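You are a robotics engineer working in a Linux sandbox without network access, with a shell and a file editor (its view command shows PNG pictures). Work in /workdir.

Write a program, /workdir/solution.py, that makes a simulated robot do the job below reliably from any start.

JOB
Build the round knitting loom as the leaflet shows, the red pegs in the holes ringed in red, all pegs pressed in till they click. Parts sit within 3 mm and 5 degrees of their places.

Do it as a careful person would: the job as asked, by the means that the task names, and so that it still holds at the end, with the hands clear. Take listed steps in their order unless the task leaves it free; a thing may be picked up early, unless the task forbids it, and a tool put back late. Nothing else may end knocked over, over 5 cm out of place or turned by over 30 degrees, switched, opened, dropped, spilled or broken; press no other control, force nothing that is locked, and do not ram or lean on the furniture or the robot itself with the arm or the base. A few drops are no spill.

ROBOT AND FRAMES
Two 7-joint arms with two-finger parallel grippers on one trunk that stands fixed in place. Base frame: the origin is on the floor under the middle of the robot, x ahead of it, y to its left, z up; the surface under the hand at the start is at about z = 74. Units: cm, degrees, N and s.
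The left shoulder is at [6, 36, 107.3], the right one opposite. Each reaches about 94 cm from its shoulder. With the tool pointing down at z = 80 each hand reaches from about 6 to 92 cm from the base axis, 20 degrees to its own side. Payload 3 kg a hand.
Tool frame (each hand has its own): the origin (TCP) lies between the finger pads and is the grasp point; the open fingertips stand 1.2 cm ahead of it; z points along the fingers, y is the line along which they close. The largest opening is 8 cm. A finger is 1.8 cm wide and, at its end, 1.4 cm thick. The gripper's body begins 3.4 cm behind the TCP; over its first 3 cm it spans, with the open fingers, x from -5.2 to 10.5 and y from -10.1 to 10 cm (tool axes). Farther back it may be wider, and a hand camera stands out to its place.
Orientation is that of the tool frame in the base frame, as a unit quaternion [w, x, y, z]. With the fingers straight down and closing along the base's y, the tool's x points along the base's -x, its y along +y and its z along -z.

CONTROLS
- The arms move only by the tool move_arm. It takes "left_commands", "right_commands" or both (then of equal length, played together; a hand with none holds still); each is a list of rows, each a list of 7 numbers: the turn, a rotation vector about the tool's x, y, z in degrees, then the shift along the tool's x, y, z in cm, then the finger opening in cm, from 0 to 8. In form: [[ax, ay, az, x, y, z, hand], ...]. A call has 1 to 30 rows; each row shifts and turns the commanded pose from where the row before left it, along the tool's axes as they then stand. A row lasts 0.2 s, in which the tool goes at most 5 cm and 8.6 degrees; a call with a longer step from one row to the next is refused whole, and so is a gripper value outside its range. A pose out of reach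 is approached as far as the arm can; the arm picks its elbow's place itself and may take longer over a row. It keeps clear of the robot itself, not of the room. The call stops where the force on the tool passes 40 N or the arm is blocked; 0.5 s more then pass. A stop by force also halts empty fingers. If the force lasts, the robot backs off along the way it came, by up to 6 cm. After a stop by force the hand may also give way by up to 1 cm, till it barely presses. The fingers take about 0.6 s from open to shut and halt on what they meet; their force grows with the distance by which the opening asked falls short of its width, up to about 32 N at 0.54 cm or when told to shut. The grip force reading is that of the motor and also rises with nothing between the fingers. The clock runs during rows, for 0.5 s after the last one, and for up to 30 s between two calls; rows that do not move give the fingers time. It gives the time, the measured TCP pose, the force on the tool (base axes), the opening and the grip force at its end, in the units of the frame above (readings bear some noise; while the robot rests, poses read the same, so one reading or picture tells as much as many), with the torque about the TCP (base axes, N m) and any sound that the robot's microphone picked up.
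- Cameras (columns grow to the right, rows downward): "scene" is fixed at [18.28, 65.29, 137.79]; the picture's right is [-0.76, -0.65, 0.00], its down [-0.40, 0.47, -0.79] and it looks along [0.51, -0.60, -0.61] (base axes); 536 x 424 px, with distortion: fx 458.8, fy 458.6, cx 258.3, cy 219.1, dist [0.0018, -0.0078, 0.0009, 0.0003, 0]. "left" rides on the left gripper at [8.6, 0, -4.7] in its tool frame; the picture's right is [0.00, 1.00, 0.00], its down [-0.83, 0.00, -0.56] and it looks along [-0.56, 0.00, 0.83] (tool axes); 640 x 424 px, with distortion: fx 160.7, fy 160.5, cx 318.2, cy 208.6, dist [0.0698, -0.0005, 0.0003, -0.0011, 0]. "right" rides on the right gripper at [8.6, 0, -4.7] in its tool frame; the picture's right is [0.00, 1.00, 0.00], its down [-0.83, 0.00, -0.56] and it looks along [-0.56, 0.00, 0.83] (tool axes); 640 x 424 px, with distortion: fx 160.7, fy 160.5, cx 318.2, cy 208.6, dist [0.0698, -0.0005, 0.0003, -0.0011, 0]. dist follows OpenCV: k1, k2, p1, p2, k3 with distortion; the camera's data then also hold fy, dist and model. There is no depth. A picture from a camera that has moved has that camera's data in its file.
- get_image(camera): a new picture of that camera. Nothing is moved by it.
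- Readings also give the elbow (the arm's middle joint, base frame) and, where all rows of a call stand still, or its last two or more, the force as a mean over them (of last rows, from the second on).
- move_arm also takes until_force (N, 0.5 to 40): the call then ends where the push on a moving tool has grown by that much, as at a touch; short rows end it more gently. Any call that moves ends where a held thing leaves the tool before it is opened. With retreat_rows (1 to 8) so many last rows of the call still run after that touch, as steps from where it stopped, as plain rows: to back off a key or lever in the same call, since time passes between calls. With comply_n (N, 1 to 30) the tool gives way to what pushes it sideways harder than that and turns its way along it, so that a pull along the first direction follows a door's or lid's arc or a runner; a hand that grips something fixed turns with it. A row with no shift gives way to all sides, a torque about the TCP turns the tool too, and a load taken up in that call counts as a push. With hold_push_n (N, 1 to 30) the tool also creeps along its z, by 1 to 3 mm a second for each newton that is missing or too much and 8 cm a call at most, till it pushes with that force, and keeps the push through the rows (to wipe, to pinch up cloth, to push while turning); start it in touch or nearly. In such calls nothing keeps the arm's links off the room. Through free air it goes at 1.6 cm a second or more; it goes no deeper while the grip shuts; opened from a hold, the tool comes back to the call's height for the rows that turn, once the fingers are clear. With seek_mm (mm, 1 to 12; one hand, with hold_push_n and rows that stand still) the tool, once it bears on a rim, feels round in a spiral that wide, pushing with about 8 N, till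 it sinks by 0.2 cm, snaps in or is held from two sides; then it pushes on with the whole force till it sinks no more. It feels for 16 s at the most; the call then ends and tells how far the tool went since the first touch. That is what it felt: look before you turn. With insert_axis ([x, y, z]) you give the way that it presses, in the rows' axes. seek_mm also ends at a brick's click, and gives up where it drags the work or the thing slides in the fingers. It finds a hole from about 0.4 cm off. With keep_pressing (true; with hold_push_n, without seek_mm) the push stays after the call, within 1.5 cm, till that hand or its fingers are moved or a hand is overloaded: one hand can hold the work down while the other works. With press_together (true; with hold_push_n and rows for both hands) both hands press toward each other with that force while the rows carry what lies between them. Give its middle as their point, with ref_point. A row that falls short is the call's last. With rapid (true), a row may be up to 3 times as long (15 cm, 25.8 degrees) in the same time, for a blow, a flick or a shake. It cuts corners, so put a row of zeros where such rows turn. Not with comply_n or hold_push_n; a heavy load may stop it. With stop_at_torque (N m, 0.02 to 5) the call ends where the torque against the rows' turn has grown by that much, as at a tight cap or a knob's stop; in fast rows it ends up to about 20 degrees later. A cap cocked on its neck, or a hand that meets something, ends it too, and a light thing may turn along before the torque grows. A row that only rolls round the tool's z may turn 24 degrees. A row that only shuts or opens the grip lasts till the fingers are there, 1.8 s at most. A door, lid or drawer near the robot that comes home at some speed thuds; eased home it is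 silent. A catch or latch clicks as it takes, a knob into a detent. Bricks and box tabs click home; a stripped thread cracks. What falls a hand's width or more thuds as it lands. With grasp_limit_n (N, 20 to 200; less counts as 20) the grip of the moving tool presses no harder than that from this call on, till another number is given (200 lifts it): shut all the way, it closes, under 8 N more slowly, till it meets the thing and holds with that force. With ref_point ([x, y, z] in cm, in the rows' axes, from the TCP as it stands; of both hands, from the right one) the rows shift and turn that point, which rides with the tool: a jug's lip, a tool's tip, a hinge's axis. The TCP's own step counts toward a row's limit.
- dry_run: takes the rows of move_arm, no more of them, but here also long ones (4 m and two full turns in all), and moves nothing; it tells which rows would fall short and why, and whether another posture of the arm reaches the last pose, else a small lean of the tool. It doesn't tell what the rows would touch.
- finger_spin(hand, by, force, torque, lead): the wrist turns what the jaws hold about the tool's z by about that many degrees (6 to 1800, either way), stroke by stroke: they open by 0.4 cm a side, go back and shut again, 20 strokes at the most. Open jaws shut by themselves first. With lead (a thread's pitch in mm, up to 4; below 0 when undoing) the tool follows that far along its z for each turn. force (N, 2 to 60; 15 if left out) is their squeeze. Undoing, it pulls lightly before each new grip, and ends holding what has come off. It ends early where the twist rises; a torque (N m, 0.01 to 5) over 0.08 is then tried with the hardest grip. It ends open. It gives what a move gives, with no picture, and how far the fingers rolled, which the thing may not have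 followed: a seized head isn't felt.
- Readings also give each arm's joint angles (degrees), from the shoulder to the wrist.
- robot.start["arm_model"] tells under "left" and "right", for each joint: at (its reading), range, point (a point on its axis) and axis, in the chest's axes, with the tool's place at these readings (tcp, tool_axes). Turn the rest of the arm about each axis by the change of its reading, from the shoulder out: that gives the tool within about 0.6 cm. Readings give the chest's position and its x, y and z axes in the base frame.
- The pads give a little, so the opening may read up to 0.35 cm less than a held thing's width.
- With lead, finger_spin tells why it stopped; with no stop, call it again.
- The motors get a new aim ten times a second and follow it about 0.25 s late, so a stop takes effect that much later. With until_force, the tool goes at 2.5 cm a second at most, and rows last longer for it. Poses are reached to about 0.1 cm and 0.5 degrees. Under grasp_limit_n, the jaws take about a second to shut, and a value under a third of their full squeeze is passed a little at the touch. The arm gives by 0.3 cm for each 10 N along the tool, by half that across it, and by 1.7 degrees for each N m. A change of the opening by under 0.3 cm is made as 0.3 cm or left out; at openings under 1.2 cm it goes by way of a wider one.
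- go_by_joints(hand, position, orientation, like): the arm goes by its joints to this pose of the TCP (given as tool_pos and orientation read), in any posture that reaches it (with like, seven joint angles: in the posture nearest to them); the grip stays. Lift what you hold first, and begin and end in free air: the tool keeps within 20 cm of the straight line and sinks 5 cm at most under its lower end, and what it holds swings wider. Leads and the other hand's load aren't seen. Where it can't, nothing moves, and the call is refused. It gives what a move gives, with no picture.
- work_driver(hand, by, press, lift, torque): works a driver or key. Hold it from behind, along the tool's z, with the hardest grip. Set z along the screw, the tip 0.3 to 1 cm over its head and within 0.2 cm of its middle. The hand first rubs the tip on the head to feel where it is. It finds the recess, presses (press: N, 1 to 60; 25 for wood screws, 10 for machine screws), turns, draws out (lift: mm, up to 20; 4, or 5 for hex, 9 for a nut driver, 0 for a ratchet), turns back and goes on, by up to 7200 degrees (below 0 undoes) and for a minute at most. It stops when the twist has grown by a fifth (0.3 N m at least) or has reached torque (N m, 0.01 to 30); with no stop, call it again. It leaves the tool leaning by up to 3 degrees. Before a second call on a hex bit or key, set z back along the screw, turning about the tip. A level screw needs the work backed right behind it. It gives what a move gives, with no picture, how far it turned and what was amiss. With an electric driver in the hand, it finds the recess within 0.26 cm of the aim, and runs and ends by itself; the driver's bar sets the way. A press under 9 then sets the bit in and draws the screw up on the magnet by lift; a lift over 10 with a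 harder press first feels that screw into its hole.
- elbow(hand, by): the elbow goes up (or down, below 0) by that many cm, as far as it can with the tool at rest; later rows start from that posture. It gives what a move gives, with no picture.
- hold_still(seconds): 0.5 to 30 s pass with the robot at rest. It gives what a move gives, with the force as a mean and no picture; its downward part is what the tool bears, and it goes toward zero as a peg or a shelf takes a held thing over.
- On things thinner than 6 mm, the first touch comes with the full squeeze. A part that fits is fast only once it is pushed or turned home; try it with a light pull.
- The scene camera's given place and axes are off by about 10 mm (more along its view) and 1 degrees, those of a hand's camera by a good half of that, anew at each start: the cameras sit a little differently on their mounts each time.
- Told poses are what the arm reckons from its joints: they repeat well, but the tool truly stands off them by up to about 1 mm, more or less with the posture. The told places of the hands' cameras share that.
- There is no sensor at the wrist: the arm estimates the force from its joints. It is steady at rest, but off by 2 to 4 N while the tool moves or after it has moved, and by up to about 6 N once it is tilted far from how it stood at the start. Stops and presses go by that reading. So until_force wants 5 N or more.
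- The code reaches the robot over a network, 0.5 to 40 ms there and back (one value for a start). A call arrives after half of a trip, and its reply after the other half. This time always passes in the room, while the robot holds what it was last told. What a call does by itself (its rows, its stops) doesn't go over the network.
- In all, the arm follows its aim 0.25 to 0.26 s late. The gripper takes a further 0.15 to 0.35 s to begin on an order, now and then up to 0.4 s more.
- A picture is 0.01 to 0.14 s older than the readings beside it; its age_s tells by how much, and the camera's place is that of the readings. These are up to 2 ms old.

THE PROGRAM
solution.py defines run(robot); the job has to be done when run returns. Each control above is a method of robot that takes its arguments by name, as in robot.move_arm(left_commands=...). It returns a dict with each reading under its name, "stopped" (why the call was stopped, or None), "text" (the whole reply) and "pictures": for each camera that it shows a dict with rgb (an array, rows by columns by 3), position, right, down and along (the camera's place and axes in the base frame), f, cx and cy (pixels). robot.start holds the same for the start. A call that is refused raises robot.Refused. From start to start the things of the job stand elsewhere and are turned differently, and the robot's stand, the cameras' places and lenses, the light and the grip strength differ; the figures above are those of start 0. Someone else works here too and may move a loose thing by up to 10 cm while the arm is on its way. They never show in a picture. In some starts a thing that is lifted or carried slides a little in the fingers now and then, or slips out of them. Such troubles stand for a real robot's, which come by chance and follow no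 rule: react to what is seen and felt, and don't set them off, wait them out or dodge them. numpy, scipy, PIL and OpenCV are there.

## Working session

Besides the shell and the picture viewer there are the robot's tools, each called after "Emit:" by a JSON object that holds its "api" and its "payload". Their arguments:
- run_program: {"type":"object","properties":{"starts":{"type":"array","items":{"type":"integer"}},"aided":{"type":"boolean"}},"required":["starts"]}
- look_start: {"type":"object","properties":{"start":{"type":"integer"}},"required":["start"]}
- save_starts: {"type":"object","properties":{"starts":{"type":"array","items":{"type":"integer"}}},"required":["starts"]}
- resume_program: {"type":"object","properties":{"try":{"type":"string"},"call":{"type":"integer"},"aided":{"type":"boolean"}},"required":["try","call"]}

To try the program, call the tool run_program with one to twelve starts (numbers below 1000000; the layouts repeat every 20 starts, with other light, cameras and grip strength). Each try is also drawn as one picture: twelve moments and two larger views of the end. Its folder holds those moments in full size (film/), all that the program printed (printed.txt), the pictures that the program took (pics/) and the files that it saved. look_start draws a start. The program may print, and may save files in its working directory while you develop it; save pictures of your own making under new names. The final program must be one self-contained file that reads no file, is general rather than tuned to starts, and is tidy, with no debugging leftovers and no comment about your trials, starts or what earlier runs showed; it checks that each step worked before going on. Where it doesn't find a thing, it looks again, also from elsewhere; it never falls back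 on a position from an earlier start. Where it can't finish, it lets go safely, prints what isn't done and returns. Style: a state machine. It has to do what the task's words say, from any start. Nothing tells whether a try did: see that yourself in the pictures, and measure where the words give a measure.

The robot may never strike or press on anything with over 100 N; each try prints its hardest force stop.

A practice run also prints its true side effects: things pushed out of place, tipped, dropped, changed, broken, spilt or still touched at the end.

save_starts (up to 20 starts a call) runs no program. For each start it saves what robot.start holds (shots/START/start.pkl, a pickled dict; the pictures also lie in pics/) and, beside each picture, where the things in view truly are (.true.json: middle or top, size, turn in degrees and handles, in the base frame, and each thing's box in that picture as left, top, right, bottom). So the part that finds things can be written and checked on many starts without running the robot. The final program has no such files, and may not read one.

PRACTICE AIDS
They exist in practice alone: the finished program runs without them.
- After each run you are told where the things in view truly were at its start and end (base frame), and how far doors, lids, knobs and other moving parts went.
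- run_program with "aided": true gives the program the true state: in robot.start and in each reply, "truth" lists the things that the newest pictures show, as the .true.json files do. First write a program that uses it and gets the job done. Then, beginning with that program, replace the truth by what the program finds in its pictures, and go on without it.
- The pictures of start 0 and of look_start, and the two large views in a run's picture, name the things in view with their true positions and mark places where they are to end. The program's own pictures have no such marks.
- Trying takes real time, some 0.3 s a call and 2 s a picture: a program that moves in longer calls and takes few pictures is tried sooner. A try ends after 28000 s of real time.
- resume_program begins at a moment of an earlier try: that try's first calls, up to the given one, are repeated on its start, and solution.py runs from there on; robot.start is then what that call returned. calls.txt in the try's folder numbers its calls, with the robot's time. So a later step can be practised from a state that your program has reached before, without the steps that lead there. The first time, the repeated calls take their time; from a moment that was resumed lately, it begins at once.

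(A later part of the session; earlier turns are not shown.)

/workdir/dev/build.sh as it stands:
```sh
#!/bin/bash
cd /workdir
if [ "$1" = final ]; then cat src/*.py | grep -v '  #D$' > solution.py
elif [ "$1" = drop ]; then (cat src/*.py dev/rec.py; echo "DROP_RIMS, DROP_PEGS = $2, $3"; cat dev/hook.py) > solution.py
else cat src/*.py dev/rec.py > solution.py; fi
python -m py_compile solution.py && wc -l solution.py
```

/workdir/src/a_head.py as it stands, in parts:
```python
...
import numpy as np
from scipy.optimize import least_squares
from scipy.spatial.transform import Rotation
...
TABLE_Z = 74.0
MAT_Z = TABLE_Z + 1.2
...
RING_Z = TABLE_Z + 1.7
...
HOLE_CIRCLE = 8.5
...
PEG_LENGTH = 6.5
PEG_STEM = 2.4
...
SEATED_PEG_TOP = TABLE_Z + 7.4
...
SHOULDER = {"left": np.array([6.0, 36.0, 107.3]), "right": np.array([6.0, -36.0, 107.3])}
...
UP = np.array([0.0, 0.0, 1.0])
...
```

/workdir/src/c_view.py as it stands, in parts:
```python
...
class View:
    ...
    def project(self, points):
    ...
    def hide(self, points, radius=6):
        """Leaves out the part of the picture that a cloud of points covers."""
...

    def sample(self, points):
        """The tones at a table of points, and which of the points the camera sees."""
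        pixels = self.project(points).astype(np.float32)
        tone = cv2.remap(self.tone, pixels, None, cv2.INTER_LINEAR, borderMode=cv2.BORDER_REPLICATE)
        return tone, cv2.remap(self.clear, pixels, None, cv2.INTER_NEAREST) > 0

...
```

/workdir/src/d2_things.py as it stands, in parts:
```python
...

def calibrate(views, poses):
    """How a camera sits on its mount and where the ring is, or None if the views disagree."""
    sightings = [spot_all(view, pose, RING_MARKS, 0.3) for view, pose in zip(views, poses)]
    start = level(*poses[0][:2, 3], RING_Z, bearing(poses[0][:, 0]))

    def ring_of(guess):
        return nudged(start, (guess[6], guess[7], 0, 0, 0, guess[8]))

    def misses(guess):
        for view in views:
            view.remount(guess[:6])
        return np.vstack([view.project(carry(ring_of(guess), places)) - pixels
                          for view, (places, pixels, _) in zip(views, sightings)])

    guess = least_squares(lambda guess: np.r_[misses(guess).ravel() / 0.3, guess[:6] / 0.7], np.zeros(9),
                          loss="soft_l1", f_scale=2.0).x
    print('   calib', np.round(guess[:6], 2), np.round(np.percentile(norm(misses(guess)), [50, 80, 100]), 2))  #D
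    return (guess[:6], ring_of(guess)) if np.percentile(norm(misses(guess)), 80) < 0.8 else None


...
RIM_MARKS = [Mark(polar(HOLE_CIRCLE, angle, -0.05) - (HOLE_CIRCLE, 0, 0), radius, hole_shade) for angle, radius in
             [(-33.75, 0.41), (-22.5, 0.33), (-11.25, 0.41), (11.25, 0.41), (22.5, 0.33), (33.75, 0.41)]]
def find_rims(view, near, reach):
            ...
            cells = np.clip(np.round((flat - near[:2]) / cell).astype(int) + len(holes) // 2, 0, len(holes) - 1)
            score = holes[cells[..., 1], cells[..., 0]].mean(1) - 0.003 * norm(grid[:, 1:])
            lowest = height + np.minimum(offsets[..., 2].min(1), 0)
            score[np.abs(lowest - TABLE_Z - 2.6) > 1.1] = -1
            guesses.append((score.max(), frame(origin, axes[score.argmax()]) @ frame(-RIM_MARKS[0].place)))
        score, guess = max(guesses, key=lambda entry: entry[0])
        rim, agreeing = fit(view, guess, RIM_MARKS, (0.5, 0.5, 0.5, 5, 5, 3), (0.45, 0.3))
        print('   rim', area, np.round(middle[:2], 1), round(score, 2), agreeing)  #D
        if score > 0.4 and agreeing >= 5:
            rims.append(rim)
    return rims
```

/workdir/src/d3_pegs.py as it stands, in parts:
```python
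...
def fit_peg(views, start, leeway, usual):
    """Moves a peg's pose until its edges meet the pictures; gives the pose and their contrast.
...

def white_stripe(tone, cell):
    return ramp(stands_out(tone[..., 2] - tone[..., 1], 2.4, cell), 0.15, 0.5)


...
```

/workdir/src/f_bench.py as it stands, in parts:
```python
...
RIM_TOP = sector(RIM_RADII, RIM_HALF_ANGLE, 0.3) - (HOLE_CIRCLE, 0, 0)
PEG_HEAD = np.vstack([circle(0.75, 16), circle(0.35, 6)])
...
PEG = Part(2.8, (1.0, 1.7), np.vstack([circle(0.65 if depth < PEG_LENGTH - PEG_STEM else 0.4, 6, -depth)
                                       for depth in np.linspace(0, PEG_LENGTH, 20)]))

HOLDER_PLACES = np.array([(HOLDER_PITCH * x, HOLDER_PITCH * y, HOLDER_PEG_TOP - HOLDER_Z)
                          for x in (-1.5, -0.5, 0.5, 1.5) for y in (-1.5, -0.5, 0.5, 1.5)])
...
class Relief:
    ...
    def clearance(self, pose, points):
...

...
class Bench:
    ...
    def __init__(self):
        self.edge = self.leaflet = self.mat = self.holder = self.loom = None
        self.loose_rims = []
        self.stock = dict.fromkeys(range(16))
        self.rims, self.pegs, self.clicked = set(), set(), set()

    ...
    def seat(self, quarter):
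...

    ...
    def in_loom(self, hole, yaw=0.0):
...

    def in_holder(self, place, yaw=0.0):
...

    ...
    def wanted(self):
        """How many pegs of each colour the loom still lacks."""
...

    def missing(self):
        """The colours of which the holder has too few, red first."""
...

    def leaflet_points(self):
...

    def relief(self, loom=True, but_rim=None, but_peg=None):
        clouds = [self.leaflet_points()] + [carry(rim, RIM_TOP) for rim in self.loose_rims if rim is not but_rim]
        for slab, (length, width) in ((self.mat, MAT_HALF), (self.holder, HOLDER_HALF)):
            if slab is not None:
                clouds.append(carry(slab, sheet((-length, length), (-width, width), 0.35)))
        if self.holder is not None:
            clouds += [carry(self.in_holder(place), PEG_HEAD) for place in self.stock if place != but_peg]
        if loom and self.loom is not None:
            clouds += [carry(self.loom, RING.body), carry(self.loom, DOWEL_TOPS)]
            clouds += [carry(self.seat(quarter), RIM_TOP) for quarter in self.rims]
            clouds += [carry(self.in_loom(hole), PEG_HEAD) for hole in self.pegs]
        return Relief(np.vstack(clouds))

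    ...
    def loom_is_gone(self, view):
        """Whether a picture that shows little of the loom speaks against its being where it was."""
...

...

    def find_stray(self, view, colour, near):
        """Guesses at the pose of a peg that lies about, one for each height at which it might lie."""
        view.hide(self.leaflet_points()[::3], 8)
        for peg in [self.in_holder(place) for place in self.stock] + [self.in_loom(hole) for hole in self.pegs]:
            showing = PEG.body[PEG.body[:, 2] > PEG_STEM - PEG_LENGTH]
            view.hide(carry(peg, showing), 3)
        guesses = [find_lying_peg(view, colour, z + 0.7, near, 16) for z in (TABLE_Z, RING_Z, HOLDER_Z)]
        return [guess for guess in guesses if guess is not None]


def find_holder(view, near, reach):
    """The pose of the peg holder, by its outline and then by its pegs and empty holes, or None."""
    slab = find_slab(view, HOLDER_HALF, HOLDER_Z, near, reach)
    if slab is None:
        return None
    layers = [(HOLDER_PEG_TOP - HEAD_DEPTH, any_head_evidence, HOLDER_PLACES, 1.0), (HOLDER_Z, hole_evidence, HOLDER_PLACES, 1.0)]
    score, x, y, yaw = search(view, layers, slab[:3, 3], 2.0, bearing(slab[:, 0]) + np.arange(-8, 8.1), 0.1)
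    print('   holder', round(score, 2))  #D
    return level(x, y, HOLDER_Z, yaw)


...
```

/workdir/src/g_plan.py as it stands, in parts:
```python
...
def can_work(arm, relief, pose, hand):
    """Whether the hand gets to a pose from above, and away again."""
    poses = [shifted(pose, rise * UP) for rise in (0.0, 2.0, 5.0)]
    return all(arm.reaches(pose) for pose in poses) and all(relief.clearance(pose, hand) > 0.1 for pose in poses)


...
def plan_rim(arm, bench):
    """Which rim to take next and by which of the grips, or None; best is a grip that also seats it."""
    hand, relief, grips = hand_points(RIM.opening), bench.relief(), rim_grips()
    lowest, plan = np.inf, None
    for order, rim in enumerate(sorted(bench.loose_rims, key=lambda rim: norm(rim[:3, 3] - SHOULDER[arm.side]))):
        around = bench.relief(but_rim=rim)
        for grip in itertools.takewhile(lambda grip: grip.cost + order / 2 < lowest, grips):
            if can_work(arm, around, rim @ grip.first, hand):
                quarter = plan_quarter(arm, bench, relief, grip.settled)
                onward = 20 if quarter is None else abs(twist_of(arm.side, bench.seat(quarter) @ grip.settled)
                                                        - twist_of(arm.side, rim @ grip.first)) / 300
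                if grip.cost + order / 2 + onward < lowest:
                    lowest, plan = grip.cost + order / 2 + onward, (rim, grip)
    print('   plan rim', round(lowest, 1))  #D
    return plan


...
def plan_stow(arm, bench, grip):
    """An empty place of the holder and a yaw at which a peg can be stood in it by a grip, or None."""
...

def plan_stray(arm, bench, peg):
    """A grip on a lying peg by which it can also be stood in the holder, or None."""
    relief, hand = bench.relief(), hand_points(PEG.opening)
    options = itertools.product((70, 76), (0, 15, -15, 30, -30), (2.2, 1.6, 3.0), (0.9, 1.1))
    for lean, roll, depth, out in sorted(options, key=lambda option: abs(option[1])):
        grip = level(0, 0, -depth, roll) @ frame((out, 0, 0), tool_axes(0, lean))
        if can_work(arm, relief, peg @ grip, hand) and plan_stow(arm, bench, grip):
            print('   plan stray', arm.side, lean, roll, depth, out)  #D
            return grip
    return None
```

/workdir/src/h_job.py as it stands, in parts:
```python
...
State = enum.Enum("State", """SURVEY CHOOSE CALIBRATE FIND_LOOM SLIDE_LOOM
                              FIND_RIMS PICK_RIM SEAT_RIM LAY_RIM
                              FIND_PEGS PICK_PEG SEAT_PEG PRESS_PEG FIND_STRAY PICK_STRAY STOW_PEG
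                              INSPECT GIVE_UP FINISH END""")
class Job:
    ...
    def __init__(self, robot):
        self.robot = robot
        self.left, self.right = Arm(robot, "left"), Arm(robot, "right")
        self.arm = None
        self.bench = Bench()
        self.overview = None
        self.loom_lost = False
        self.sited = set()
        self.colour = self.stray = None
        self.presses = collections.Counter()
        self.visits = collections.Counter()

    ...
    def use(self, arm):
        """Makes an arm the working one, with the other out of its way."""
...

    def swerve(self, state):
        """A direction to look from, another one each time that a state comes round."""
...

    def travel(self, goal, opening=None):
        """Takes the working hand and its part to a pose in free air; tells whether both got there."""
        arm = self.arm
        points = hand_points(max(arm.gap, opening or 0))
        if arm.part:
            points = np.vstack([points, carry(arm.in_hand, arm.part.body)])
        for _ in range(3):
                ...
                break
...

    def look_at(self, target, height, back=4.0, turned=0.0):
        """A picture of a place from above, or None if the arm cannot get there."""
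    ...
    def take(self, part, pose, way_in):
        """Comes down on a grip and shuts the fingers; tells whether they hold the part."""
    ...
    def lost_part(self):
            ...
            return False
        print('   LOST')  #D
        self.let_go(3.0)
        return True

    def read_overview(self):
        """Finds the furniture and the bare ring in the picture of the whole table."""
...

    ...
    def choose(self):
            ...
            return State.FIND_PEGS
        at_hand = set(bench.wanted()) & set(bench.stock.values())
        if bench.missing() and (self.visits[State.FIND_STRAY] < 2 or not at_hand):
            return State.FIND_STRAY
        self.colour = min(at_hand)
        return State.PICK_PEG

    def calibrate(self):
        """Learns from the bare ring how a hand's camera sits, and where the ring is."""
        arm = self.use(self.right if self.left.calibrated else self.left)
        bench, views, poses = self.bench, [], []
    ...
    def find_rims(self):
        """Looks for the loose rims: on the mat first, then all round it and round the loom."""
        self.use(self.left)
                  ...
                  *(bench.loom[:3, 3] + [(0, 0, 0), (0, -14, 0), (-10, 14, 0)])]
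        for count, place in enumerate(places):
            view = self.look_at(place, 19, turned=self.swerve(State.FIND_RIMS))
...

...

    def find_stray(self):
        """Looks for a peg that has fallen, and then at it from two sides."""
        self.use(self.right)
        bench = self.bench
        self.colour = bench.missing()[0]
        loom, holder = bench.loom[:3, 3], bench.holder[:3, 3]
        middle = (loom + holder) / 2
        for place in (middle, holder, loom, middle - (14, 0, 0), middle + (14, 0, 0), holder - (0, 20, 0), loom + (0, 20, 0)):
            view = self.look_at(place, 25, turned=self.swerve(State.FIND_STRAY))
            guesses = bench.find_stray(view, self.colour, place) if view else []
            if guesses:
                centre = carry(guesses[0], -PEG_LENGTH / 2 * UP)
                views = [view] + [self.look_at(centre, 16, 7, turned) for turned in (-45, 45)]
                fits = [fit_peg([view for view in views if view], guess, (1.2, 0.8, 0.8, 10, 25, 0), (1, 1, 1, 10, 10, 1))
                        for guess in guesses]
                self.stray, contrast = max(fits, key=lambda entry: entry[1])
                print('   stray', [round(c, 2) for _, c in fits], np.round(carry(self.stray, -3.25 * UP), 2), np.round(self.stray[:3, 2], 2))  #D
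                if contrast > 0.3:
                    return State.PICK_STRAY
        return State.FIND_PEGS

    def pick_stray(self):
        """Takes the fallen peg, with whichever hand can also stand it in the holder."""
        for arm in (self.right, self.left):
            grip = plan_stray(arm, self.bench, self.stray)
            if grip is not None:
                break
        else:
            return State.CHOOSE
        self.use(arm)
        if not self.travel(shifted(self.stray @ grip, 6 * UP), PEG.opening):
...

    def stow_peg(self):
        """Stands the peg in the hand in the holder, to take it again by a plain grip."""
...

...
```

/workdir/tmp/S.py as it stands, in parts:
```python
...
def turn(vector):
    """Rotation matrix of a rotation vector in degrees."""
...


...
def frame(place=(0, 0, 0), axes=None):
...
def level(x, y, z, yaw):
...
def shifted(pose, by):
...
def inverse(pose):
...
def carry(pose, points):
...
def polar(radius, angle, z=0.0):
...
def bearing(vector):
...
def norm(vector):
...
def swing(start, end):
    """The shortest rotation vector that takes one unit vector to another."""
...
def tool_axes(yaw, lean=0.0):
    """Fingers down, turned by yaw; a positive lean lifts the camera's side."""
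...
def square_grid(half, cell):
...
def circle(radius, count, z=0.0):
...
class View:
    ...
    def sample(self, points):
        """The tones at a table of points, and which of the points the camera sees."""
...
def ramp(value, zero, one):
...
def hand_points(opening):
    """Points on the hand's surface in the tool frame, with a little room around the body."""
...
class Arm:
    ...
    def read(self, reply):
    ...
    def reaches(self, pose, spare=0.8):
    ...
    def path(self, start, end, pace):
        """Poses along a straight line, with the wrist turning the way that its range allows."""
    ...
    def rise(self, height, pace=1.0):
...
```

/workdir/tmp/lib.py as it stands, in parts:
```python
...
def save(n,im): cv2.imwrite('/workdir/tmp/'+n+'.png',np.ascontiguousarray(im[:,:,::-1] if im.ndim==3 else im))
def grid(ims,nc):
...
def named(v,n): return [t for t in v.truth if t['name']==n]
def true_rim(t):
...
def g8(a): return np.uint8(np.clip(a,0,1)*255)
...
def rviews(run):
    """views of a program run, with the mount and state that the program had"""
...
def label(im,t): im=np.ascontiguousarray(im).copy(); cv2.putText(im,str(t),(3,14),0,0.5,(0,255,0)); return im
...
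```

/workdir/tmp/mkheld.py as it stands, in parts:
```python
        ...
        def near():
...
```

View /workdir/tmp/o.png

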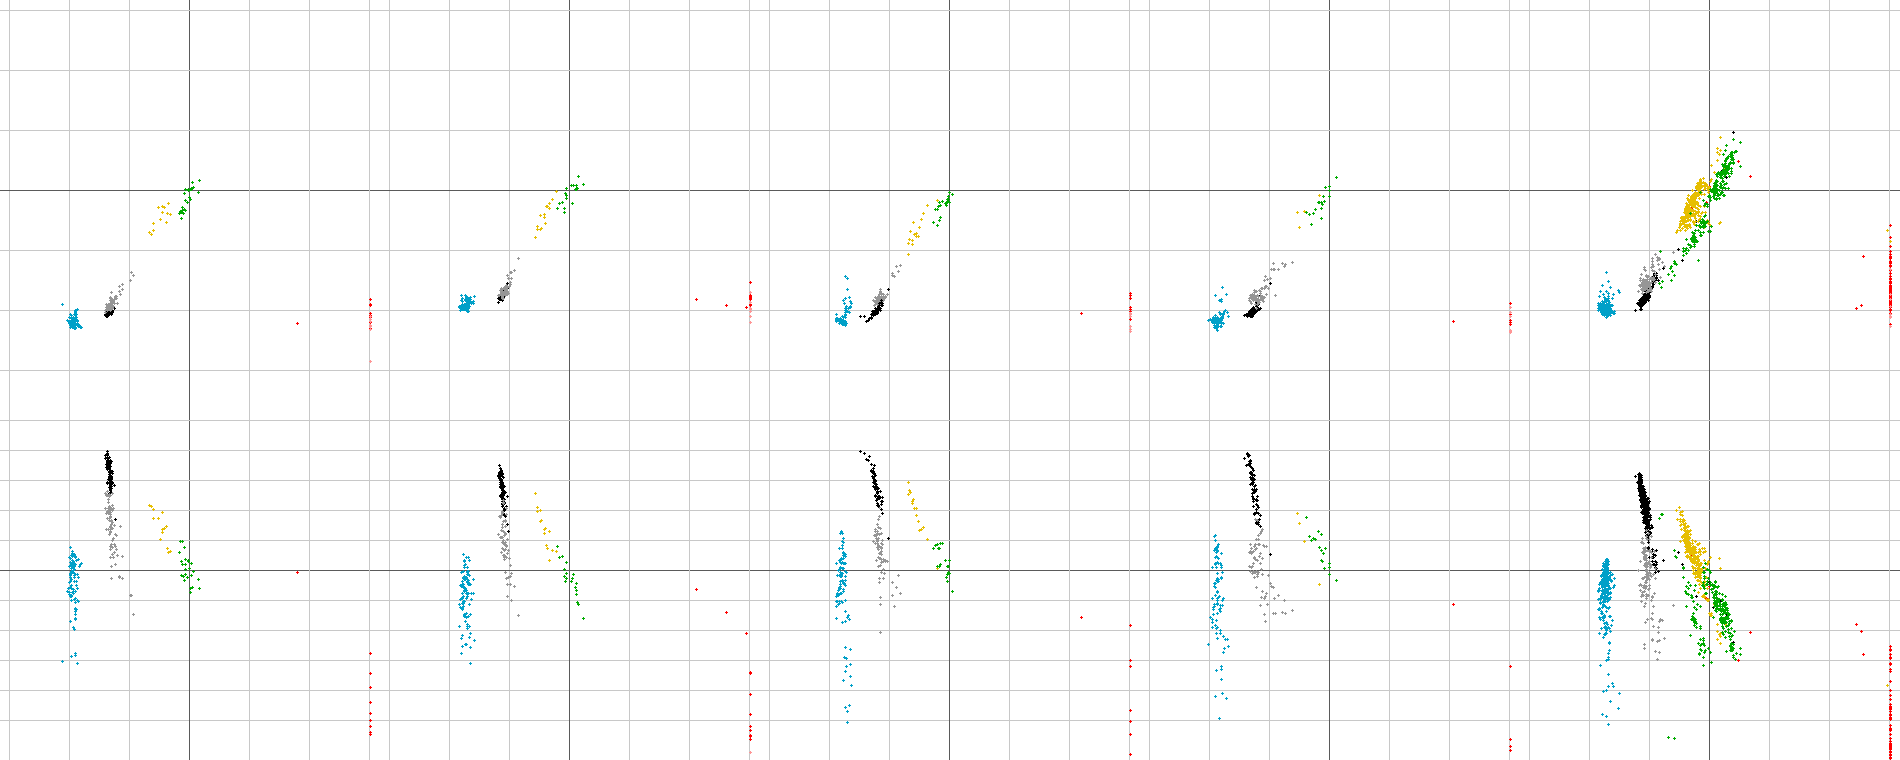

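```bash
cd /workdir; python - <<'E'
import sys; sys.path.insert(0,'tmp')
from lib import *
ims=[]
def ev(t,colour):
    t=cv2.blur(t,(3,3))
    if colour=='red': return ramp(t[...,0],0.25,0.45)*ramp(t[...,1],-0.1,-0.2)
    return ramp(t[...,1],-0.2,-0.3)*ramp(np.abs(t[...,0]-0.6*t[...,1]-0.02),0.11,0.06)*ramp(t[...,2],-0.15,0.15)
for run,c in (('014_start83',284),('014_start83',288),('013_start65',112),('013_start72',242),('014_start83',286),('013_start79',242)):
    V=rviews(run); v=V[min(V,key=lambda i:abs(i-c))]
    s=np.s_[30:330,100:560]
    ims+=[v.rgb[s],np.dstack([g8(ev(v.tone,'red')),g8(ev(v.tone,'white')),g8(ev(v.tone,'white'))])[s]]
save('o',grid(ims,4))
S.print=lambda *a,**k:None
for run in ('014_start80','014_start81','013_start65','013_start72','013_start66'):
    V=rviews(run); a=[]
    for i,v in V.items():
        if v.side=='left' and 17<i<50 and not v.st['load']:
            for t in named(v,'quarter rim'):
                if t['tilt']<2:
                    tone,seen=v.sample(carry(true_rim(t),polar(np.array([[7.2],[9.8]]),np.linspace(-20,40,8))))
                    if seen.all(): a.append(np.median(tone.reshape(-1,3),0))
    print(run,'rim',np.min(a,0),np.max(a,0))
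E
```

```text
014_start80 rim [-0.1  -0.12 -0.21] [-0.02 -0.01  0.36]
014_start81 rim [-0.13 -0.15  0.14] [-0.07 -0.05  0.49]
013_start65 rim [-0.16 -0.22  0.16] [-0.09 -0.04  0.56]
013_start72 rim [-0.14 -0.19  0.07] [-0.05 -0.02  0.51]
013_start66 rim [-0.12 -0.17  0.  ] [-0.06 -0.03  0.4 ]
```

View /workdir/tmp/o.png

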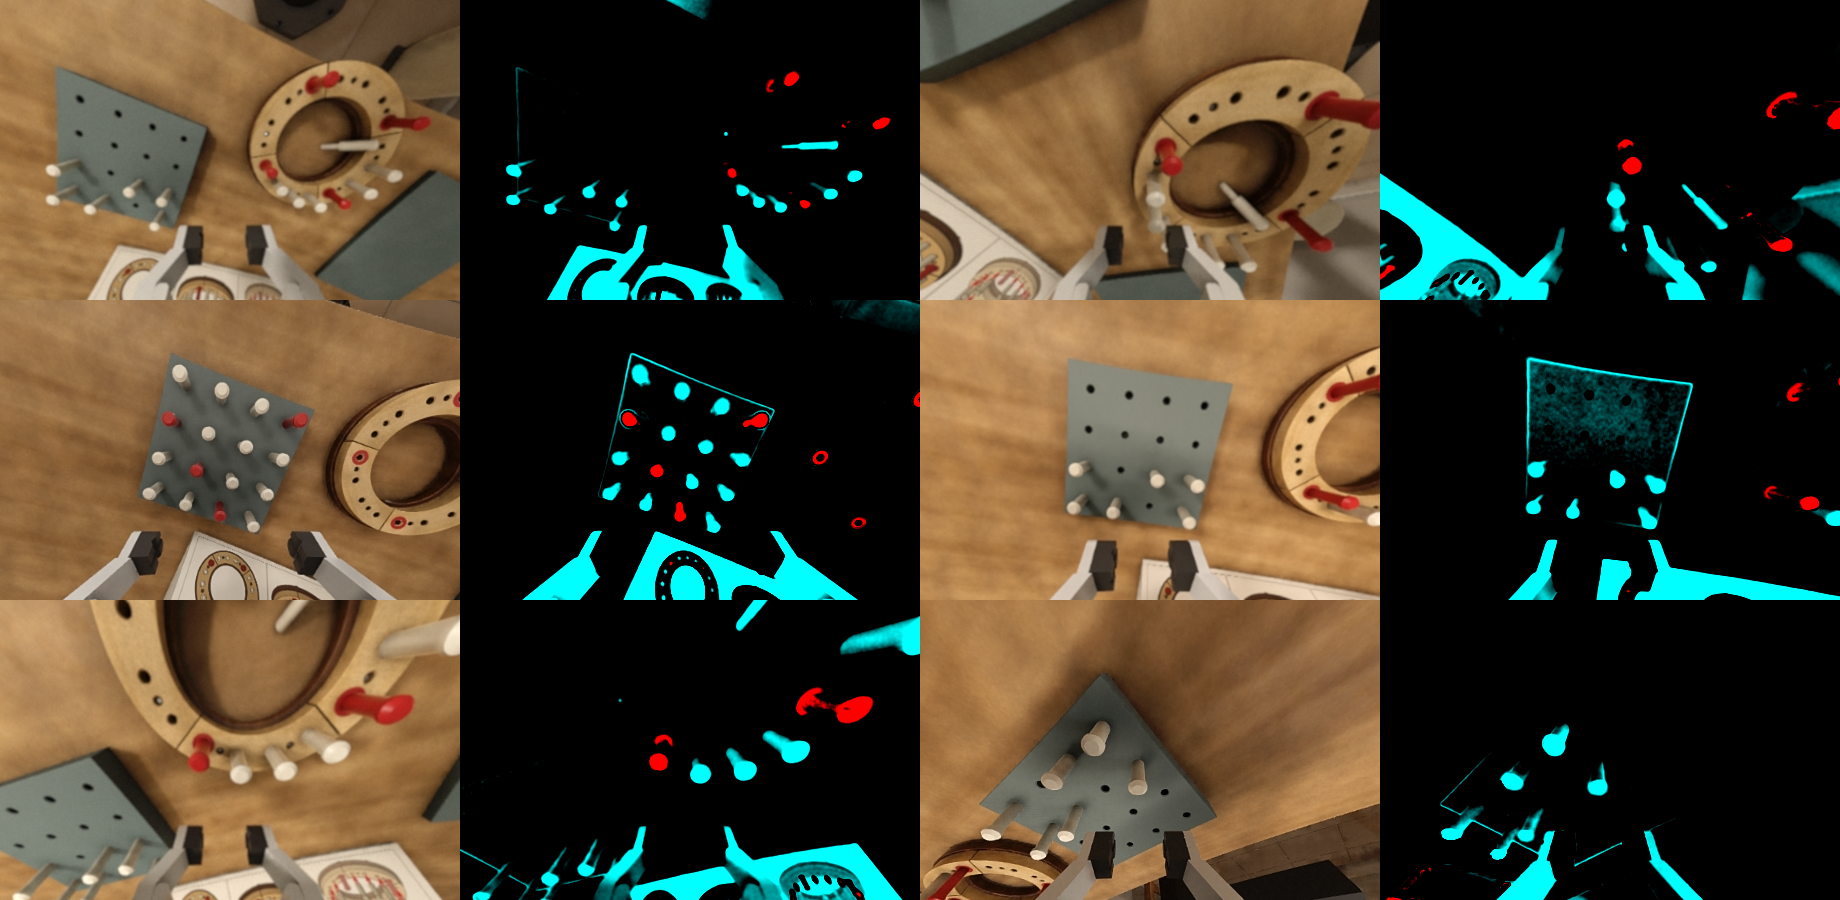

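```bash
cd /workdir; cat > tmp/ed.py <<'E'
def sub(f,a,b):
    f='/workdir/src/'+f; s=open(f).read(); assert s.count(a)==1,(f,s.count(a),a); open(f,'w').write(s.replace(a,b))
def between(f,a,b,new):
    f='/workdir/src/'+f; s=open(f).read(); i=s.index(a); j=s.index(b,i) if b else len(s); open(f,'w').write(s[:i]+new+s[j:])
E
python - <<'E'
import sys; sys.path.insert(0,'tmp')
from ed import *
sub('a_head.py','from scipy.optimize','from scipy import ndimage\nfrom scipy.optimize')
sub('c_view.py','''    def sample(self, points):
        """The tones at a table of points, and which of the points the camera sees."""
        pixels = self.project(points).astype(np.float32)
        tone = cv2.remap(self.tone, pixels, None, cv2.INTER_LINEAR, borderMode=cv2.BORDER_REPLICATE)''','''    def sample(self, points, image=None):
        """The tones (or another image's values) at a table of points, and which of them the camera sees."""
        pixels = self.project(points).astype(np.float32)
        image = self.tone if image is None else image
        tone = cv2.remap(image, pixels, None, cv2.INTER_LINEAR, borderMode=cv2.BORDER_REPLICATE)''')
between('d3_pegs.py','def white_stripe',None,'''def peg_pixels(view, colour):
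    """Where a picture has the colour of a peg, thin lines left out."""
    red_green, green_blue, light = np.moveaxis(cv2.blur(view.tone, (3, 3)), -1, 0)
    white = (green_blue < -0.24) & (np.abs(red_green - 0.6 * green_blue - 0.025) < 0.08) & (light > -0.05)
    return cv2.morphologyEx(np.float32(red_green > 0.4 if colour == "red" else white), cv2.MORPH_OPEN, np.ones((3, 3)))


def carve(views, colour, near, reach):
    """The clouds of points that have a peg's colour in all the pictures that show them, the largest first."""
    cell = 0.25
    space = np.array([square_grid(reach, cell) + (*near[:2], z) for z in np.arange(TABLE_Z + 0.3, SEATED_PEG_TOP, cell)])
    sightings, doubts = 0, 0
    for view in views:
        coloured, seen = view.sample(np.vstack(space), peg_pixels(view, colour))
        sightings, doubts = sightings + seen, doubts + (seen & (coloured < 0.5))
    solid = ((sightings >= 2) & (doubts == 0)).reshape(space.shape[:3])
    labels, count = ndimage.label(ndimage.binary_dilation(solid, iterations=2))
    clouds = [space[solid & (labels == label + 1)] for label in range(count)]
    return sorted((cloud for cloud in clouds if 100 < len(cloud) < 2500), key=len, reverse=True)


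def peg_in_cloud(views, cloud):
    """The pose, with x upward, of the peg that a cloud of points outlines, and the contrast of its edges."""
    middle = cloud.mean(0)
    axis = np.linalg.svd(cloud - middle, full_matrices=False)[2][0]
    fits = []
    for head in (axis, -axis):
        start = frame(middle + 2.7 * head, turn(swing(UP, head)))
        fits.append(fit_peg(views, start, (0.8, 0.8, 1.2, 16, 16, 0), (1, 1, 1, 10, 10, 1)))
    peg, contrast = max(fits, key=lambda entry: entry[1])
    print('   cloud', len(cloud), np.round(middle, 1), np.round(axis, 2), [round(float(c), 2) for _, c in fits], np.round(carry(peg, -3.25 * UP), 2), np.round(peg[:3, 2], 2))  #D
    return peg @ level(0, 0, 0, bearing(peg[2, :2])), contrast
''')
sub('d2_things.py','''        if score > 0.4 and agreeing >= 5:
''','''        wood, _ = view.sample(carry(rim, polar([[7.3], [9.7]], np.arange(-20, 41, 5)) - (HOLE_CIRCLE, 0, 0)))
        if score > 0.4 and agreeing >= 5 and np.median(wood[..., 0]) < 0.03:
''')
sub('f_bench.py','''        self.loose_rims = []
''','''        self.loose_rims, self.strays = [], []
''')
sub('f_bench.py','''    def relief(self, loom=True, but_rim=None, but_peg=None):
        clouds = [self.leaflet_points()] + [carry(rim, RIM_TOP) for rim in self.loose_rims if rim is not but_rim]
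''','''    def relief(self, loom=True, but=None):
        """The heights of all that is known, but for one loose part or one place of the holder."""
        clouds = [self.leaflet_points()] + [carry(rim, RIM_TOP) for rim in self.loose_rims if rim is not but]
        clouds += [carry(stray.pose, PEG.body) for stray in self.strays if stray is not but]
''')
sub('f_bench.py','for place in self.stock if place != but_peg]','for place in self.stock if place is not but]')
between('f_bench.py','    def find_stray(','def find_holder','''    def note_strays(self, views, near):
        """Adds the pegs that lie about near a place, as some pictures show them, to the list of the strays."""
        standing = [self.in_holder(place) for place in self.stock] + [self.in_loom(hole) for hole in self.pegs]
        for view in views:
            view.hide(self.leaflet_points()[::3], 8)
            for peg in standing:
                view.hide(carry(peg, np.vstack([PEG_HEAD, PEG.body[PEG.body[:, 2] > PEG_STEM - PEG_LENGTH]])), 3)
            for quarter in self.rims:
                view.hide(carry(self.seat(quarter), RIM_MARKS[0].place + circle(0.85, 16)), 3)
        for colour in self.missing():
            for cloud in carve(views, colour, near, 15)[:3]:
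                pose, contrast = peg_in_cloud(views, cloud)
                if contrast > 0.4 and all(norm((pose - stray.pose)[:3, 3]) > 1.2 for stray in self.strays):
                    self.strays.append(Stray(colour, pose))


''')
sub('f_bench.py','HOLDER_PLACES = np','Stray = collections.namedtuple("Stray", "colour pose")\n\nHOLDER_PLACES = np')
s=open('src/g_plan.py').read().replace('but_rim=','but=').replace('but_peg=','but='); open('src/g_plan.py','w').write(s)
sub('g_plan.py','''    poses = [shifted(pose, rise * UP) for rise in (0.0, 2.0, 5.0)]
    return all(arm.reaches(pose) for pose in poses) and all(relief.clearance(pose, hand) > 0.1 for pose in poses)
''','''    slack = 0.4 if arm.part else 0.0
    poses = [shifted(pose, rise * UP) for rise in (0.0, 2.0, 5.0)]
    return (all(arm.reaches(pose, 0.8 - slack) for pose in poses)
            and all(relief.clearance(pose, hand) > 0.1 - slack for pose in poses))
''')
sub('g_plan.py','''"""Whether the hand gets to a pose from above, and away again."""''','''"""Whether the hand gets to a pose from above, and away again.

    An empty hand plans with some slack, since a part never sits in the fingers quite as planned.
    """''')
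sub('g_plan.py','''    for order, rim in enumerate(sorted(bench.loose_rims, key=lambda rim: norm(rim[:3, 3] - SHOULDER[arm.side]))):
''','''    on_loom = [rim for rim in bench.loose_rims if norm((rim - bench.loom)[:2, 3]) < 15 and rim[2, 3] > RING_Z + 0.6]
    rims = sorted(on_loom or bench.loose_rims, key=lambda rim: norm(rim[:3, 3] - SHOULDER[arm.side]))
    for order, rim in enumerate(rims):
''')
between('g_plan.py','def plan_stray',None,'''def plan_stray(arm, bench, stray):
    """A grip on a fallen peg by which it can also be stood in the holder, or None."""
    relief, hand = bench.relief(but=stray), hand_points(PEG.opening)
    options = itertools.product((0, 20, 35, 50, 60, 70, 78), range(-90, 91, 15), (2.2, 1.7, 3.0), (0.0, 0.25))
    for lean, roll, depth, shallow in sorted(options, key=lambda o: o[0] / 20 + abs(o[1]) / 15 + abs(o[2] - 2.2) + 4 * o[3]):
        out = (0.8 + shallow) * math.sin(math.radians(lean))
        grip = level(0, 0, -depth, roll) @ frame((out, 0, 0), tool_axes(0, lean))
        pose = stray.pose @ grip
        if pose[2, 2] < -0.7 and can_work(arm, relief, pose, hand) and plan_stow(arm, bench, grip):
            print('   plan stray', arm.side, lean, roll, depth, shallow)  #D
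            return grip
    return None
''')
# job
sub('h_job.py','''        self.colour = self.stray = None
''','''        self.colour = self.spill = None
        self.searched = False
''')
sub('h_job.py','''        print('   LOST')  #D
''','''        print('   LOST')  #D
        self.spill, self.searched = self.arm.pose[:3, 3], False
''')
sub('h_job.py','''    def travel(self, goal''','''    def places_around(self, *centres):
        """Places of the table at which to search, beginning where a part was last lost."""
        offsets = np.vstack([np.zeros(3), circle(16, 6)])
        places = [np.array([*centre[:2], MAT_Z]) + offset
                  for centre in (self.spill, *centres) if centre is not None for offset in offsets]
        return [place for place in places if 0 < place[0] - self.bench.edge < 44]

    def travel(self, goal''')
between('h_job.py','''        at_hand = set''','''    def calibrate''','''        at_hand = set(bench.wanted()) & set(bench.stock.values())
        if self.stray_plan():
            return State.PICK_STRAY
        if bench.missing() and not (self.searched and at_hand):
            return State.FIND_STRAY
        self.colour = min(at_hand)
        return State.PICK_PEG

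''')
sub('h_job.py','''    def read_overview(self):''','''    def stray_plan(self):
        """A fallen peg that can be taken, with the arm and the grip for it, or None."""
        plans = ((stray, arm, plan_stray(arm, self.bench, stray))
                 for stray in self.bench.strays for arm in (self.right, self.left))
        return next((plan for plan in plans if plan[2] is not None), None)

    def read_overview(self):''')
between('h_job.py','''        """Looks for the loose rims''','''        for count, place in''','''        """Looks for the loose rims: on the mat first, then all round."""
        self.use(self.left)
        bench = self.bench
        bench.loose_rims = []
        places = [*carry(bench.mat, [(-5, 0, 0), (13, 0, 0)]), *self.places_around(bench.mat[:3, 3], bench.loom[:3, 3])]
''')
between('h_job.py','    def find_stray(self)','    def stow_peg','''    def find_stray(self):
        """Looks for the pegs that have fallen, at each place from three sides."""
        self.use(self.right)
        bench = self.bench
        bench.strays, self.searched = [], True
        for place in self.places_around(bench.holder[:3, 3], bench.loom[:3, 3]):
            views = [self.look_at(place, 19, 9, turned + self.swerve(State.FIND_STRAY) / 2) for turned in (-65, 0, 65)]
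            views = [view for view in views if view]
            if any(bench.loom_is_gone(view) for view in views):
                return State.FIND_LOOM
            bench.note_strays(views, place)
            if len(bench.strays) + len(bench.stock) + len(bench.pegs) >= 16:
                return State.CHOOSE
        return State.FIND_PEGS

    def pick_stray(self):
        """Takes a fallen peg, with whichever hand can also stand it in the holder."""
        stray, arm, grip = self.stray_plan()
        self.use(arm)
        pose = stray.pose @ grip
        arrived = self.travel(shifted(pose, 5 * UP), PEG.opening)
        self.bench.strays = [other for other in self.bench.strays if other is not stray]
        self.colour, self.spill, self.searched = stray.colour, pose[:3, 3], False
        if not arrived or not self.take(PEG, pose, 2.5 * UP):
            return State.CHOOSE
        arm.in_hand = inverse(grip)
        arm.rise(3.0)
        return State.STOW_PEG

''')
E
grep -n 'place is not but' src/f_bench.py; dev/build.sh drop 0 3
python - <<'E'
import sys; sys.path.insert(0,'tmp')
from lib import *
import time
V=rviews('014_start83')
for ks in ((284,286,288),(290,292,294),(331,333,335)):
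    vs=[V[k] for k in ks]; b=vs[0].bench; b.strays=[]; t=time.time(); b.note_strays(vs,np.array([64,4,0.])); print(len(b.strays),time.time()-t,[(t['centre'],t['yaw'],t['tilt']) for t in vs[0].truth if t['name']=='loom peg' and t['tilt']>5])
E
```

```text
117:            clouds += [carry(self.in_holder(place), PEG_HEAD) for place in self.stock if place is not but]
1797 solution.py
   cloud 1640 [61.7  8.9 76.6] [ 0.36 -0.84  0.4 ] [0.33, 0.35] [62.18  8.16 75.88] [-0.4   0.87 -0.3 ]
   cloud 132 [50.1 12.3 80.3] [ 0.5  -0.61  0.61] [0.15, 0.14] [50.61 12.23 80.27] [ 0.4  -0.62  0.68]
0 2.4173667430877686 [([62.2, 8.2, 76.3], -143.0, 51)]
   cloud 484 [61.6  8.6 77.2] [-0.42  0.65  0.63] [0.51, 0.41] [62.04  8.02 76.49] [-0.41  0.67  0.62]
1 1.2490429878234863 [([62.2, 8.2, 76.3], -143.0, 51)]
   cloud 2384 [62.2  7.8 76.9] [-0.32  0.77 -0.56] [0.4, 0.41] [63.51  8.17 77.03] [ 0.28 -0.71  0.64]
   cloud 634 [53.2 14.6 80. ] [ 0.42 -0.8   0.44] [0.2, 0.16] [54.4  14.99 78.79] [ 0.35 -0.79  0.51]
   cloud 119 [74.5  7.6 76.1] [-0.21 -0.54  0.81] [0.31, 0.3] [73.98  8.24 75.46] [-0.17 -0.59  0.79]
1 3.778646469116211 [([62.7, 7.3, 76.3], -144.0, 51)]
```

```bash
cd /workdir; python - <<'E'
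import sys; sys.path.insert(0,'tmp')
from ed import *
sub('f_bench.py','def relief(self, loom=True, but=None):','def relief(self, loom=True, but=None, but_place=None):')
sub('f_bench.py','if place is not but]','if place != but_place]')
sub('g_plan.py','bench.relief(but=place)','bench.relief(but_place=place)')
E
dev/build.sh drop 0 3
```

```text
1797 solution.py
```

Emit:
{"api": "run_program", "payload": {"starts": [84,85,86,87], "aided": true}}

```text
start 84: the program crashed; ended at 683 s after 411 calls; force stops 0; side effects: none; picture: runs/015_start84/film.png
truly, at the start (base frame, cm): loom base ring middle [54.6, 13.0, 75.4], turned -9.0 degrees; quarter rim middle [52.8, 43.9, 76.0], turned 89.0 degrees; quarter rim middle [62.0, 41.5, 76.0], turned -90.0 degrees; quarter rim middle [69.0, 41.5, 76.0], turned -90.0 degrees; quarter rim middle [81.4, 49.5, 75.8], turned 35.0 degrees; loom peg middle [59.4, -9.2, 77.9], turned -82.0 degrees; loom peg middle [64.2, -8.6, 77.9], turned -82.0 degrees; loom peg middle [68.9, -7.9, 77.9], turned -82.0 degrees; loom peg middle [73.7, -7.3, 77.9], turned -82.0 degrees; loom peg middle [74.3, -12.0, 77.9], turned -82.0 degrees; loom peg middle [60.1, -14.0, 77.9], turned -82.0 degrees; loom peg middle [64.8, -13.3, 77.9], turned -82.0 degrees; loom peg middle [69.6, -12.7, 77.9], turned -82.0 degrees; loom peg middle [70.2, -17.4, 77.9], turned -82.0 degrees; loom peg middle [75.0, -16.8, 77.9], turned -82.0 degrees; loom peg middle [60.7, -18.7, 77.9], turned -82.0 degrees
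truly, at the end (base frame, cm): loom base ring middle [55.0, 13.3, 75.4], turned -10.0 degrees; quarter rim middle [62.4, 12.0, 76.5], turned -100.0 degrees; quarter rim middle [56.3, 20.8, 76.5], turned -10.0 degrees; quarter rim middle [53.6, 5.9, 76.5], turned 170.0 degrees; quarter rim middle [47.6, 14.7, 76.5], turned 80.0 degrees; loom peg middle [61.1, 7.4, 78.2], turned -72.0 degrees; loom peg middle [46.5, 13.2, 78.2], turned -32.0 degrees; loom peg middle [58.4, 5.5, 78.1], turned 168.0 degrees; loom peg middle [48.9, 19.3, 78.2], turned -52.0 degrees; loom peg middle [62.8, 16.7, 78.2], turned -72.0 degrees; loom peg middle [47.1, 16.5, 78.2], turned 38.0 degrees; loom peg middle [51.8, 5.5, 78.2], turned -103.0 degrees; loom peg middle [63.5, 13.5, 78.2], turned -62.0 degrees; loom peg middle [49.1, 7.3, 78.2], turned -20.0 degrees; loom peg middle [47.2, 10.0, 78.2], turned -92.0 degrees; loom peg middle [62.9, 10.2, 78.2], turned -53.0 degrees
 411 Done: the loom is built.
Traceback (most recent call last):
  File "solution.py", line 1756, in run
    pickle.dump(out, open('rec.pkl', 'wb'))
    ~~~~~~~~~~~^^^^^^^^^^^^^^^^^^^^^^^^^^^^
_pickle.PicklingError: Can't pickle <class '<run_path>.Stray'>: import of module '<run_path>' failed

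start 85: the program crashed; ended at 673 s after 409 calls; force stops 0; side effects: none; picture: runs/015_start85/film.png
truly, at the start (base frame, cm): loom base ring middle [61.0, 10.6, 75.4], turned -49.0 degrees; quarter rim middle [52.5, 47.2, 76.0], turned -114.0 degrees; quarter rim middle [62.0, 38.9, 76.0], turned -91.0 degrees; quarter rim middle [69.0, 38.8, 76.0], turned -91.0 degrees; quarter rim middle [82.1, 42.4, 75.7], turned -13.0 degrees; loom peg middle [59.1, -10.6, 77.9], turned -92.0 degrees; loom peg middle [63.9, -10.8, 77.9], turned -92.0 degrees; loom peg middle [68.7, -11.0, 77.9], turned -92.0 degrees; loom peg middle [73.5, -11.2, 77.9], turned -92.0 degrees; loom peg middle [73.3, -16.0, 77.9], turned -92.0 degrees; loom peg middle [58.9, -15.4, 77.9], turned -92.0 degrees; loom peg middle [63.7, -15.6, 77.9], turned -92.0 degrees; loom peg middle [68.5, -15.8, 77.9], turned -92.0 degrees; loom peg middle [68.3, -20.6, 77.9], turned -92.0 degrees; loom peg middle [73.1, -20.8, 77.9], turned -92.0 degrees; loom peg middle [58.7, -20.2, 77.9], turned -92.0 degrees
truly, at the end (base frame, cm): loom base ring middle [59.8, 8.7, 75.4], turned -52.0 degrees; quarter rim middle [64.5, 2.7, 76.5], turned -142.0 degrees; quarter rim middle [65.8, 13.4, 76.5], turned -52.0 degrees; quarter rim middle [55.2, 14.7, 76.5], turned 38.0 degrees; quarter rim middle [53.9, 4.1, 76.5], turned 128.0 degrees; loom peg middle [51.4, 8.1, 78.2], turned -72.0 degrees; loom peg middle [63.7, 1.1, 78.1], turned -132.0 degrees; loom peg middle [67.9, 6.0, 78.1], turned 137.0 degrees; loom peg middle [65.4, 15.2, 78.2], turned -32.0 degrees; loom peg middle [68.3, 9.3, 78.2], turned -74.0 degrees; loom peg middle [51.8, 11.4, 78.1], turned -133.0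 degrees; loom peg middle [54.3, 2.3, 78.2], turned -52.0 degrees; loom peg middle [66.3, 3.1, 78.1], turned -52.0 degrees; loom peg middle [60.5, 0.2, 78.1], turned -73.0 degrees; loom peg middle [67.4, 12.5, 78.2], turned -63.0 degrees; loom peg middle [53.4, 14.3, 78.1], turned -42.0 degrees
 409 Not done: 1 pegs are not in the loom.
Traceback (most recent call last):
  File "solution.py", line 1756, in run
    pickle.dump(out, open('rec.pkl', 'wb'))
    ~~~~~~~~~~~^^^^^^^^^^^^^^^^^^^^^^^^^^^^
_pickle.PicklingError: Can't pickle <class '<run_path>.Stray'>: import of module '<run_path>' failed

start 86: the program crashed; ended at 908 s after 562 calls; force stops 0; side effects: none; picture: runs/015_start86/film.png
truly, at the start (base frame, cm): loom base ring middle [62.2, -6.0, 75.4], turned -117.0 degrees; quarter rim middle [59.4, 22.8, 76.0], turned -80.0 degrees; quarter rim middle [66.3, 24.0, 76.0], turned -80.0 degrees; quarter rim middle [73.2, 25.2, 76.0], turned -80.0 degrees; quarter rim middle [80.1, 26.4, 76.0], turned -80.0 degrees; loom peg middle [65.5, -26.8, 77.9], turned -88.0 degrees; loom peg middle [70.3, -26.7, 77.9], turned -88.0 degrees; loom peg middle [75.1, -26.6, 77.9], turned -88.0 degrees; loom peg middle [79.9, -26.4, 77.9], turned -88.0 degrees; loom peg middle [80.0, -31.2, 77.9], turned -88.0 degrees; loom peg middle [65.6, -31.6, 77.9], turned -88.0 degrees; loom peg middle [70.4, -31.5, 77.9], turned -88.0 degrees; loom peg middle [75.2, -31.3, 77.9], turned -88.0 degrees; loom peg middle [75.4, -36.1, 77.9], turned -88.0 degrees; loom peg middle [80.2, -36.0, 77.9], turned -88.0 degrees; loom peg middle [65.8, -36.4, 77.9], turned -88.0 degrees
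truly, at the end (base frame, cm): loom base ring middle [62.1, -5.4, 75.4], turned -117.0 degrees; quarter rim middle [68.9, -8.8, 76.5], turned -116.0 degrees; quarter rim middle [65.5, 1.4, 76.5], turned -27.0 degrees; quarter rim middle [58.8, -12.1, 76.5], turned 154.0 degrees; quarter rim middle [55.4, -2.0, 76.5], turned 63.0 degrees; loom peg middle [69.5, -1.2, 78.1], turned -68.0 degrees; loom peg middle [53.7, -6.4, 78.2], turned -129.0 degrees; loom peg middle [61.9, -23.4, 74.7], turned -81.0 degrees; loom peg middle [68.8, -10.6, 78.2], turned -88.0 degrees; loom peg middle [66.3, -12.8, 78.1], turned -68.0 degrees; loom peg middle [67.3, 1.3, 78.1], turned 21.0 degrees; loom peg middle [53.9, -3.1, 78.2], turned -29.0 degrees; loom peg middle [56.9, -12.1, 78.2], turned -111.0 degrees; loom peg middle [54.7, -9.6, 78.2], turned -58.0 degrees; loom peg middle [63.2, -13.8, 78.1], turned -169.0 degrees; loom peg middle [64.4, 2.8, 78.1], turned -49.0 degrees
 562 Not done: 1 pegs are not in the loom.
Traceback (most recent call last):
  File "solution.py", line 1756, in run
    pickle.dump(out, open('rec.pkl', 'wb'))
    ~~~~~~~~~~~^^^^^^^^^^^^^^^^^^^^^^^^^^^^
_pickle.PicklingError: Can't pickle <class '<run_path>.Stray'>: import of module '<run_path>' failed

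start 87: the program crashed; ended at 1555 s after 881 calls; force stops 0; side effects: loom peg on the floor; picture: runs/015_start87/film.png
truly, at the start (base frame, cm): loom base ring middle [75.5, 6.6, 75.4], turned -116.0 degrees; quarter rim middle [62.0, 34.8, 76.0], turned -94.0 degrees; quarter rim middle [69.0, 34.3, 76.0], turned -94.0 degrees; quarter rim middle [76.0, 33.9, 76.0], turned -94.0 degrees; quarter rim middle [92.1, 37.1, 75.4], turned 37.0 degrees; loom peg middle [70.1, -16.6, 77.9], turned -96.0 degrees; loom peg middle [74.9, -17.1, 77.9], turned -96.0 degrees; loom peg middle [79.6, -17.6, 77.9], turned -96.0 degrees; loom peg middle [84.4, -18.1, 77.9], turned -96.0 degrees; loom peg middle [83.9, -22.8, 77.9], turned -96.0 degrees; loom peg middle [69.6, -21.4, 77.9], turned -96.0 degrees; loom peg middle [74.4, -21.9, 77.9], turned -96.0 degrees; loom peg middle [79.2, -22.4, 77.9], turned -96.0 degrees; loom peg middle [78.7, -27.1, 77.9], turned -96.0 degrees; loom peg middle [83.5, -27.6, 77.9], turned -96.0 degrees; loom peg middle [69.1, -26.2, 77.9], turned -96.0 degrees
truly, at the end (base frame, cm): loom base ring middle [64.0, 4.0, 75.4], turned -115.0 degrees; quarter rim middle [60.8, -2.9, 76.5], turned 155.0 degrees; quarter rim middle [70.8, 0.8, 76.5], turned -115.0 degrees; quarter rim middle [67.2, 10.8, 76.5], turned -25.0 degrees; quarter rim middle [57.2, 7.2, 76.5], turned 65.0 degrees; loom peg middle [71.3, 8.4, 78.2], turned -76.0 degrees; loom peg middle [55.7, 6.0, 78.1], turned -45.0 degrees; loom peg middle [62.0, -4.3, 78.2], turned -56.0 degrees; loom peg middle [72.3, 2.0, 78.1], turned -166.0 degrees; loom peg middle [56.8, -0.4, 78.2], turned -65.0 degrees; loom peg middle [62.7, 12.4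, 78.2], turned -5.0 degrees; loom peg middle [57.1, 9.0, 78.1], turned -65.0 degrees; loom peg middle [59.0, -2.9, 78.1], turned -6.0 degrees; loom peg middle [36.8, -24.5, 0.7], turned -147.0 degrees; loom peg middle [70.9, -1.0, 78.2], turned -76.0 degrees; loom peg middle [66.0, 12.3, 78.2], turned -44.0 degrees
 881 Not done: 2 pegs are not in the loom.
Traceback (most recent call last):
  File "solution.py", line 1756, in run
    pickle.dump(out, open('rec.pkl', 'wb'))
    ~~~~~~~~~~~^^^^^^^^^^^^^^^^^^^^^^^^^^^^
_pickle.PicklingError: Can't pickle <class '<run_path>.Stray'>: import of module '<run_path>' failed
```

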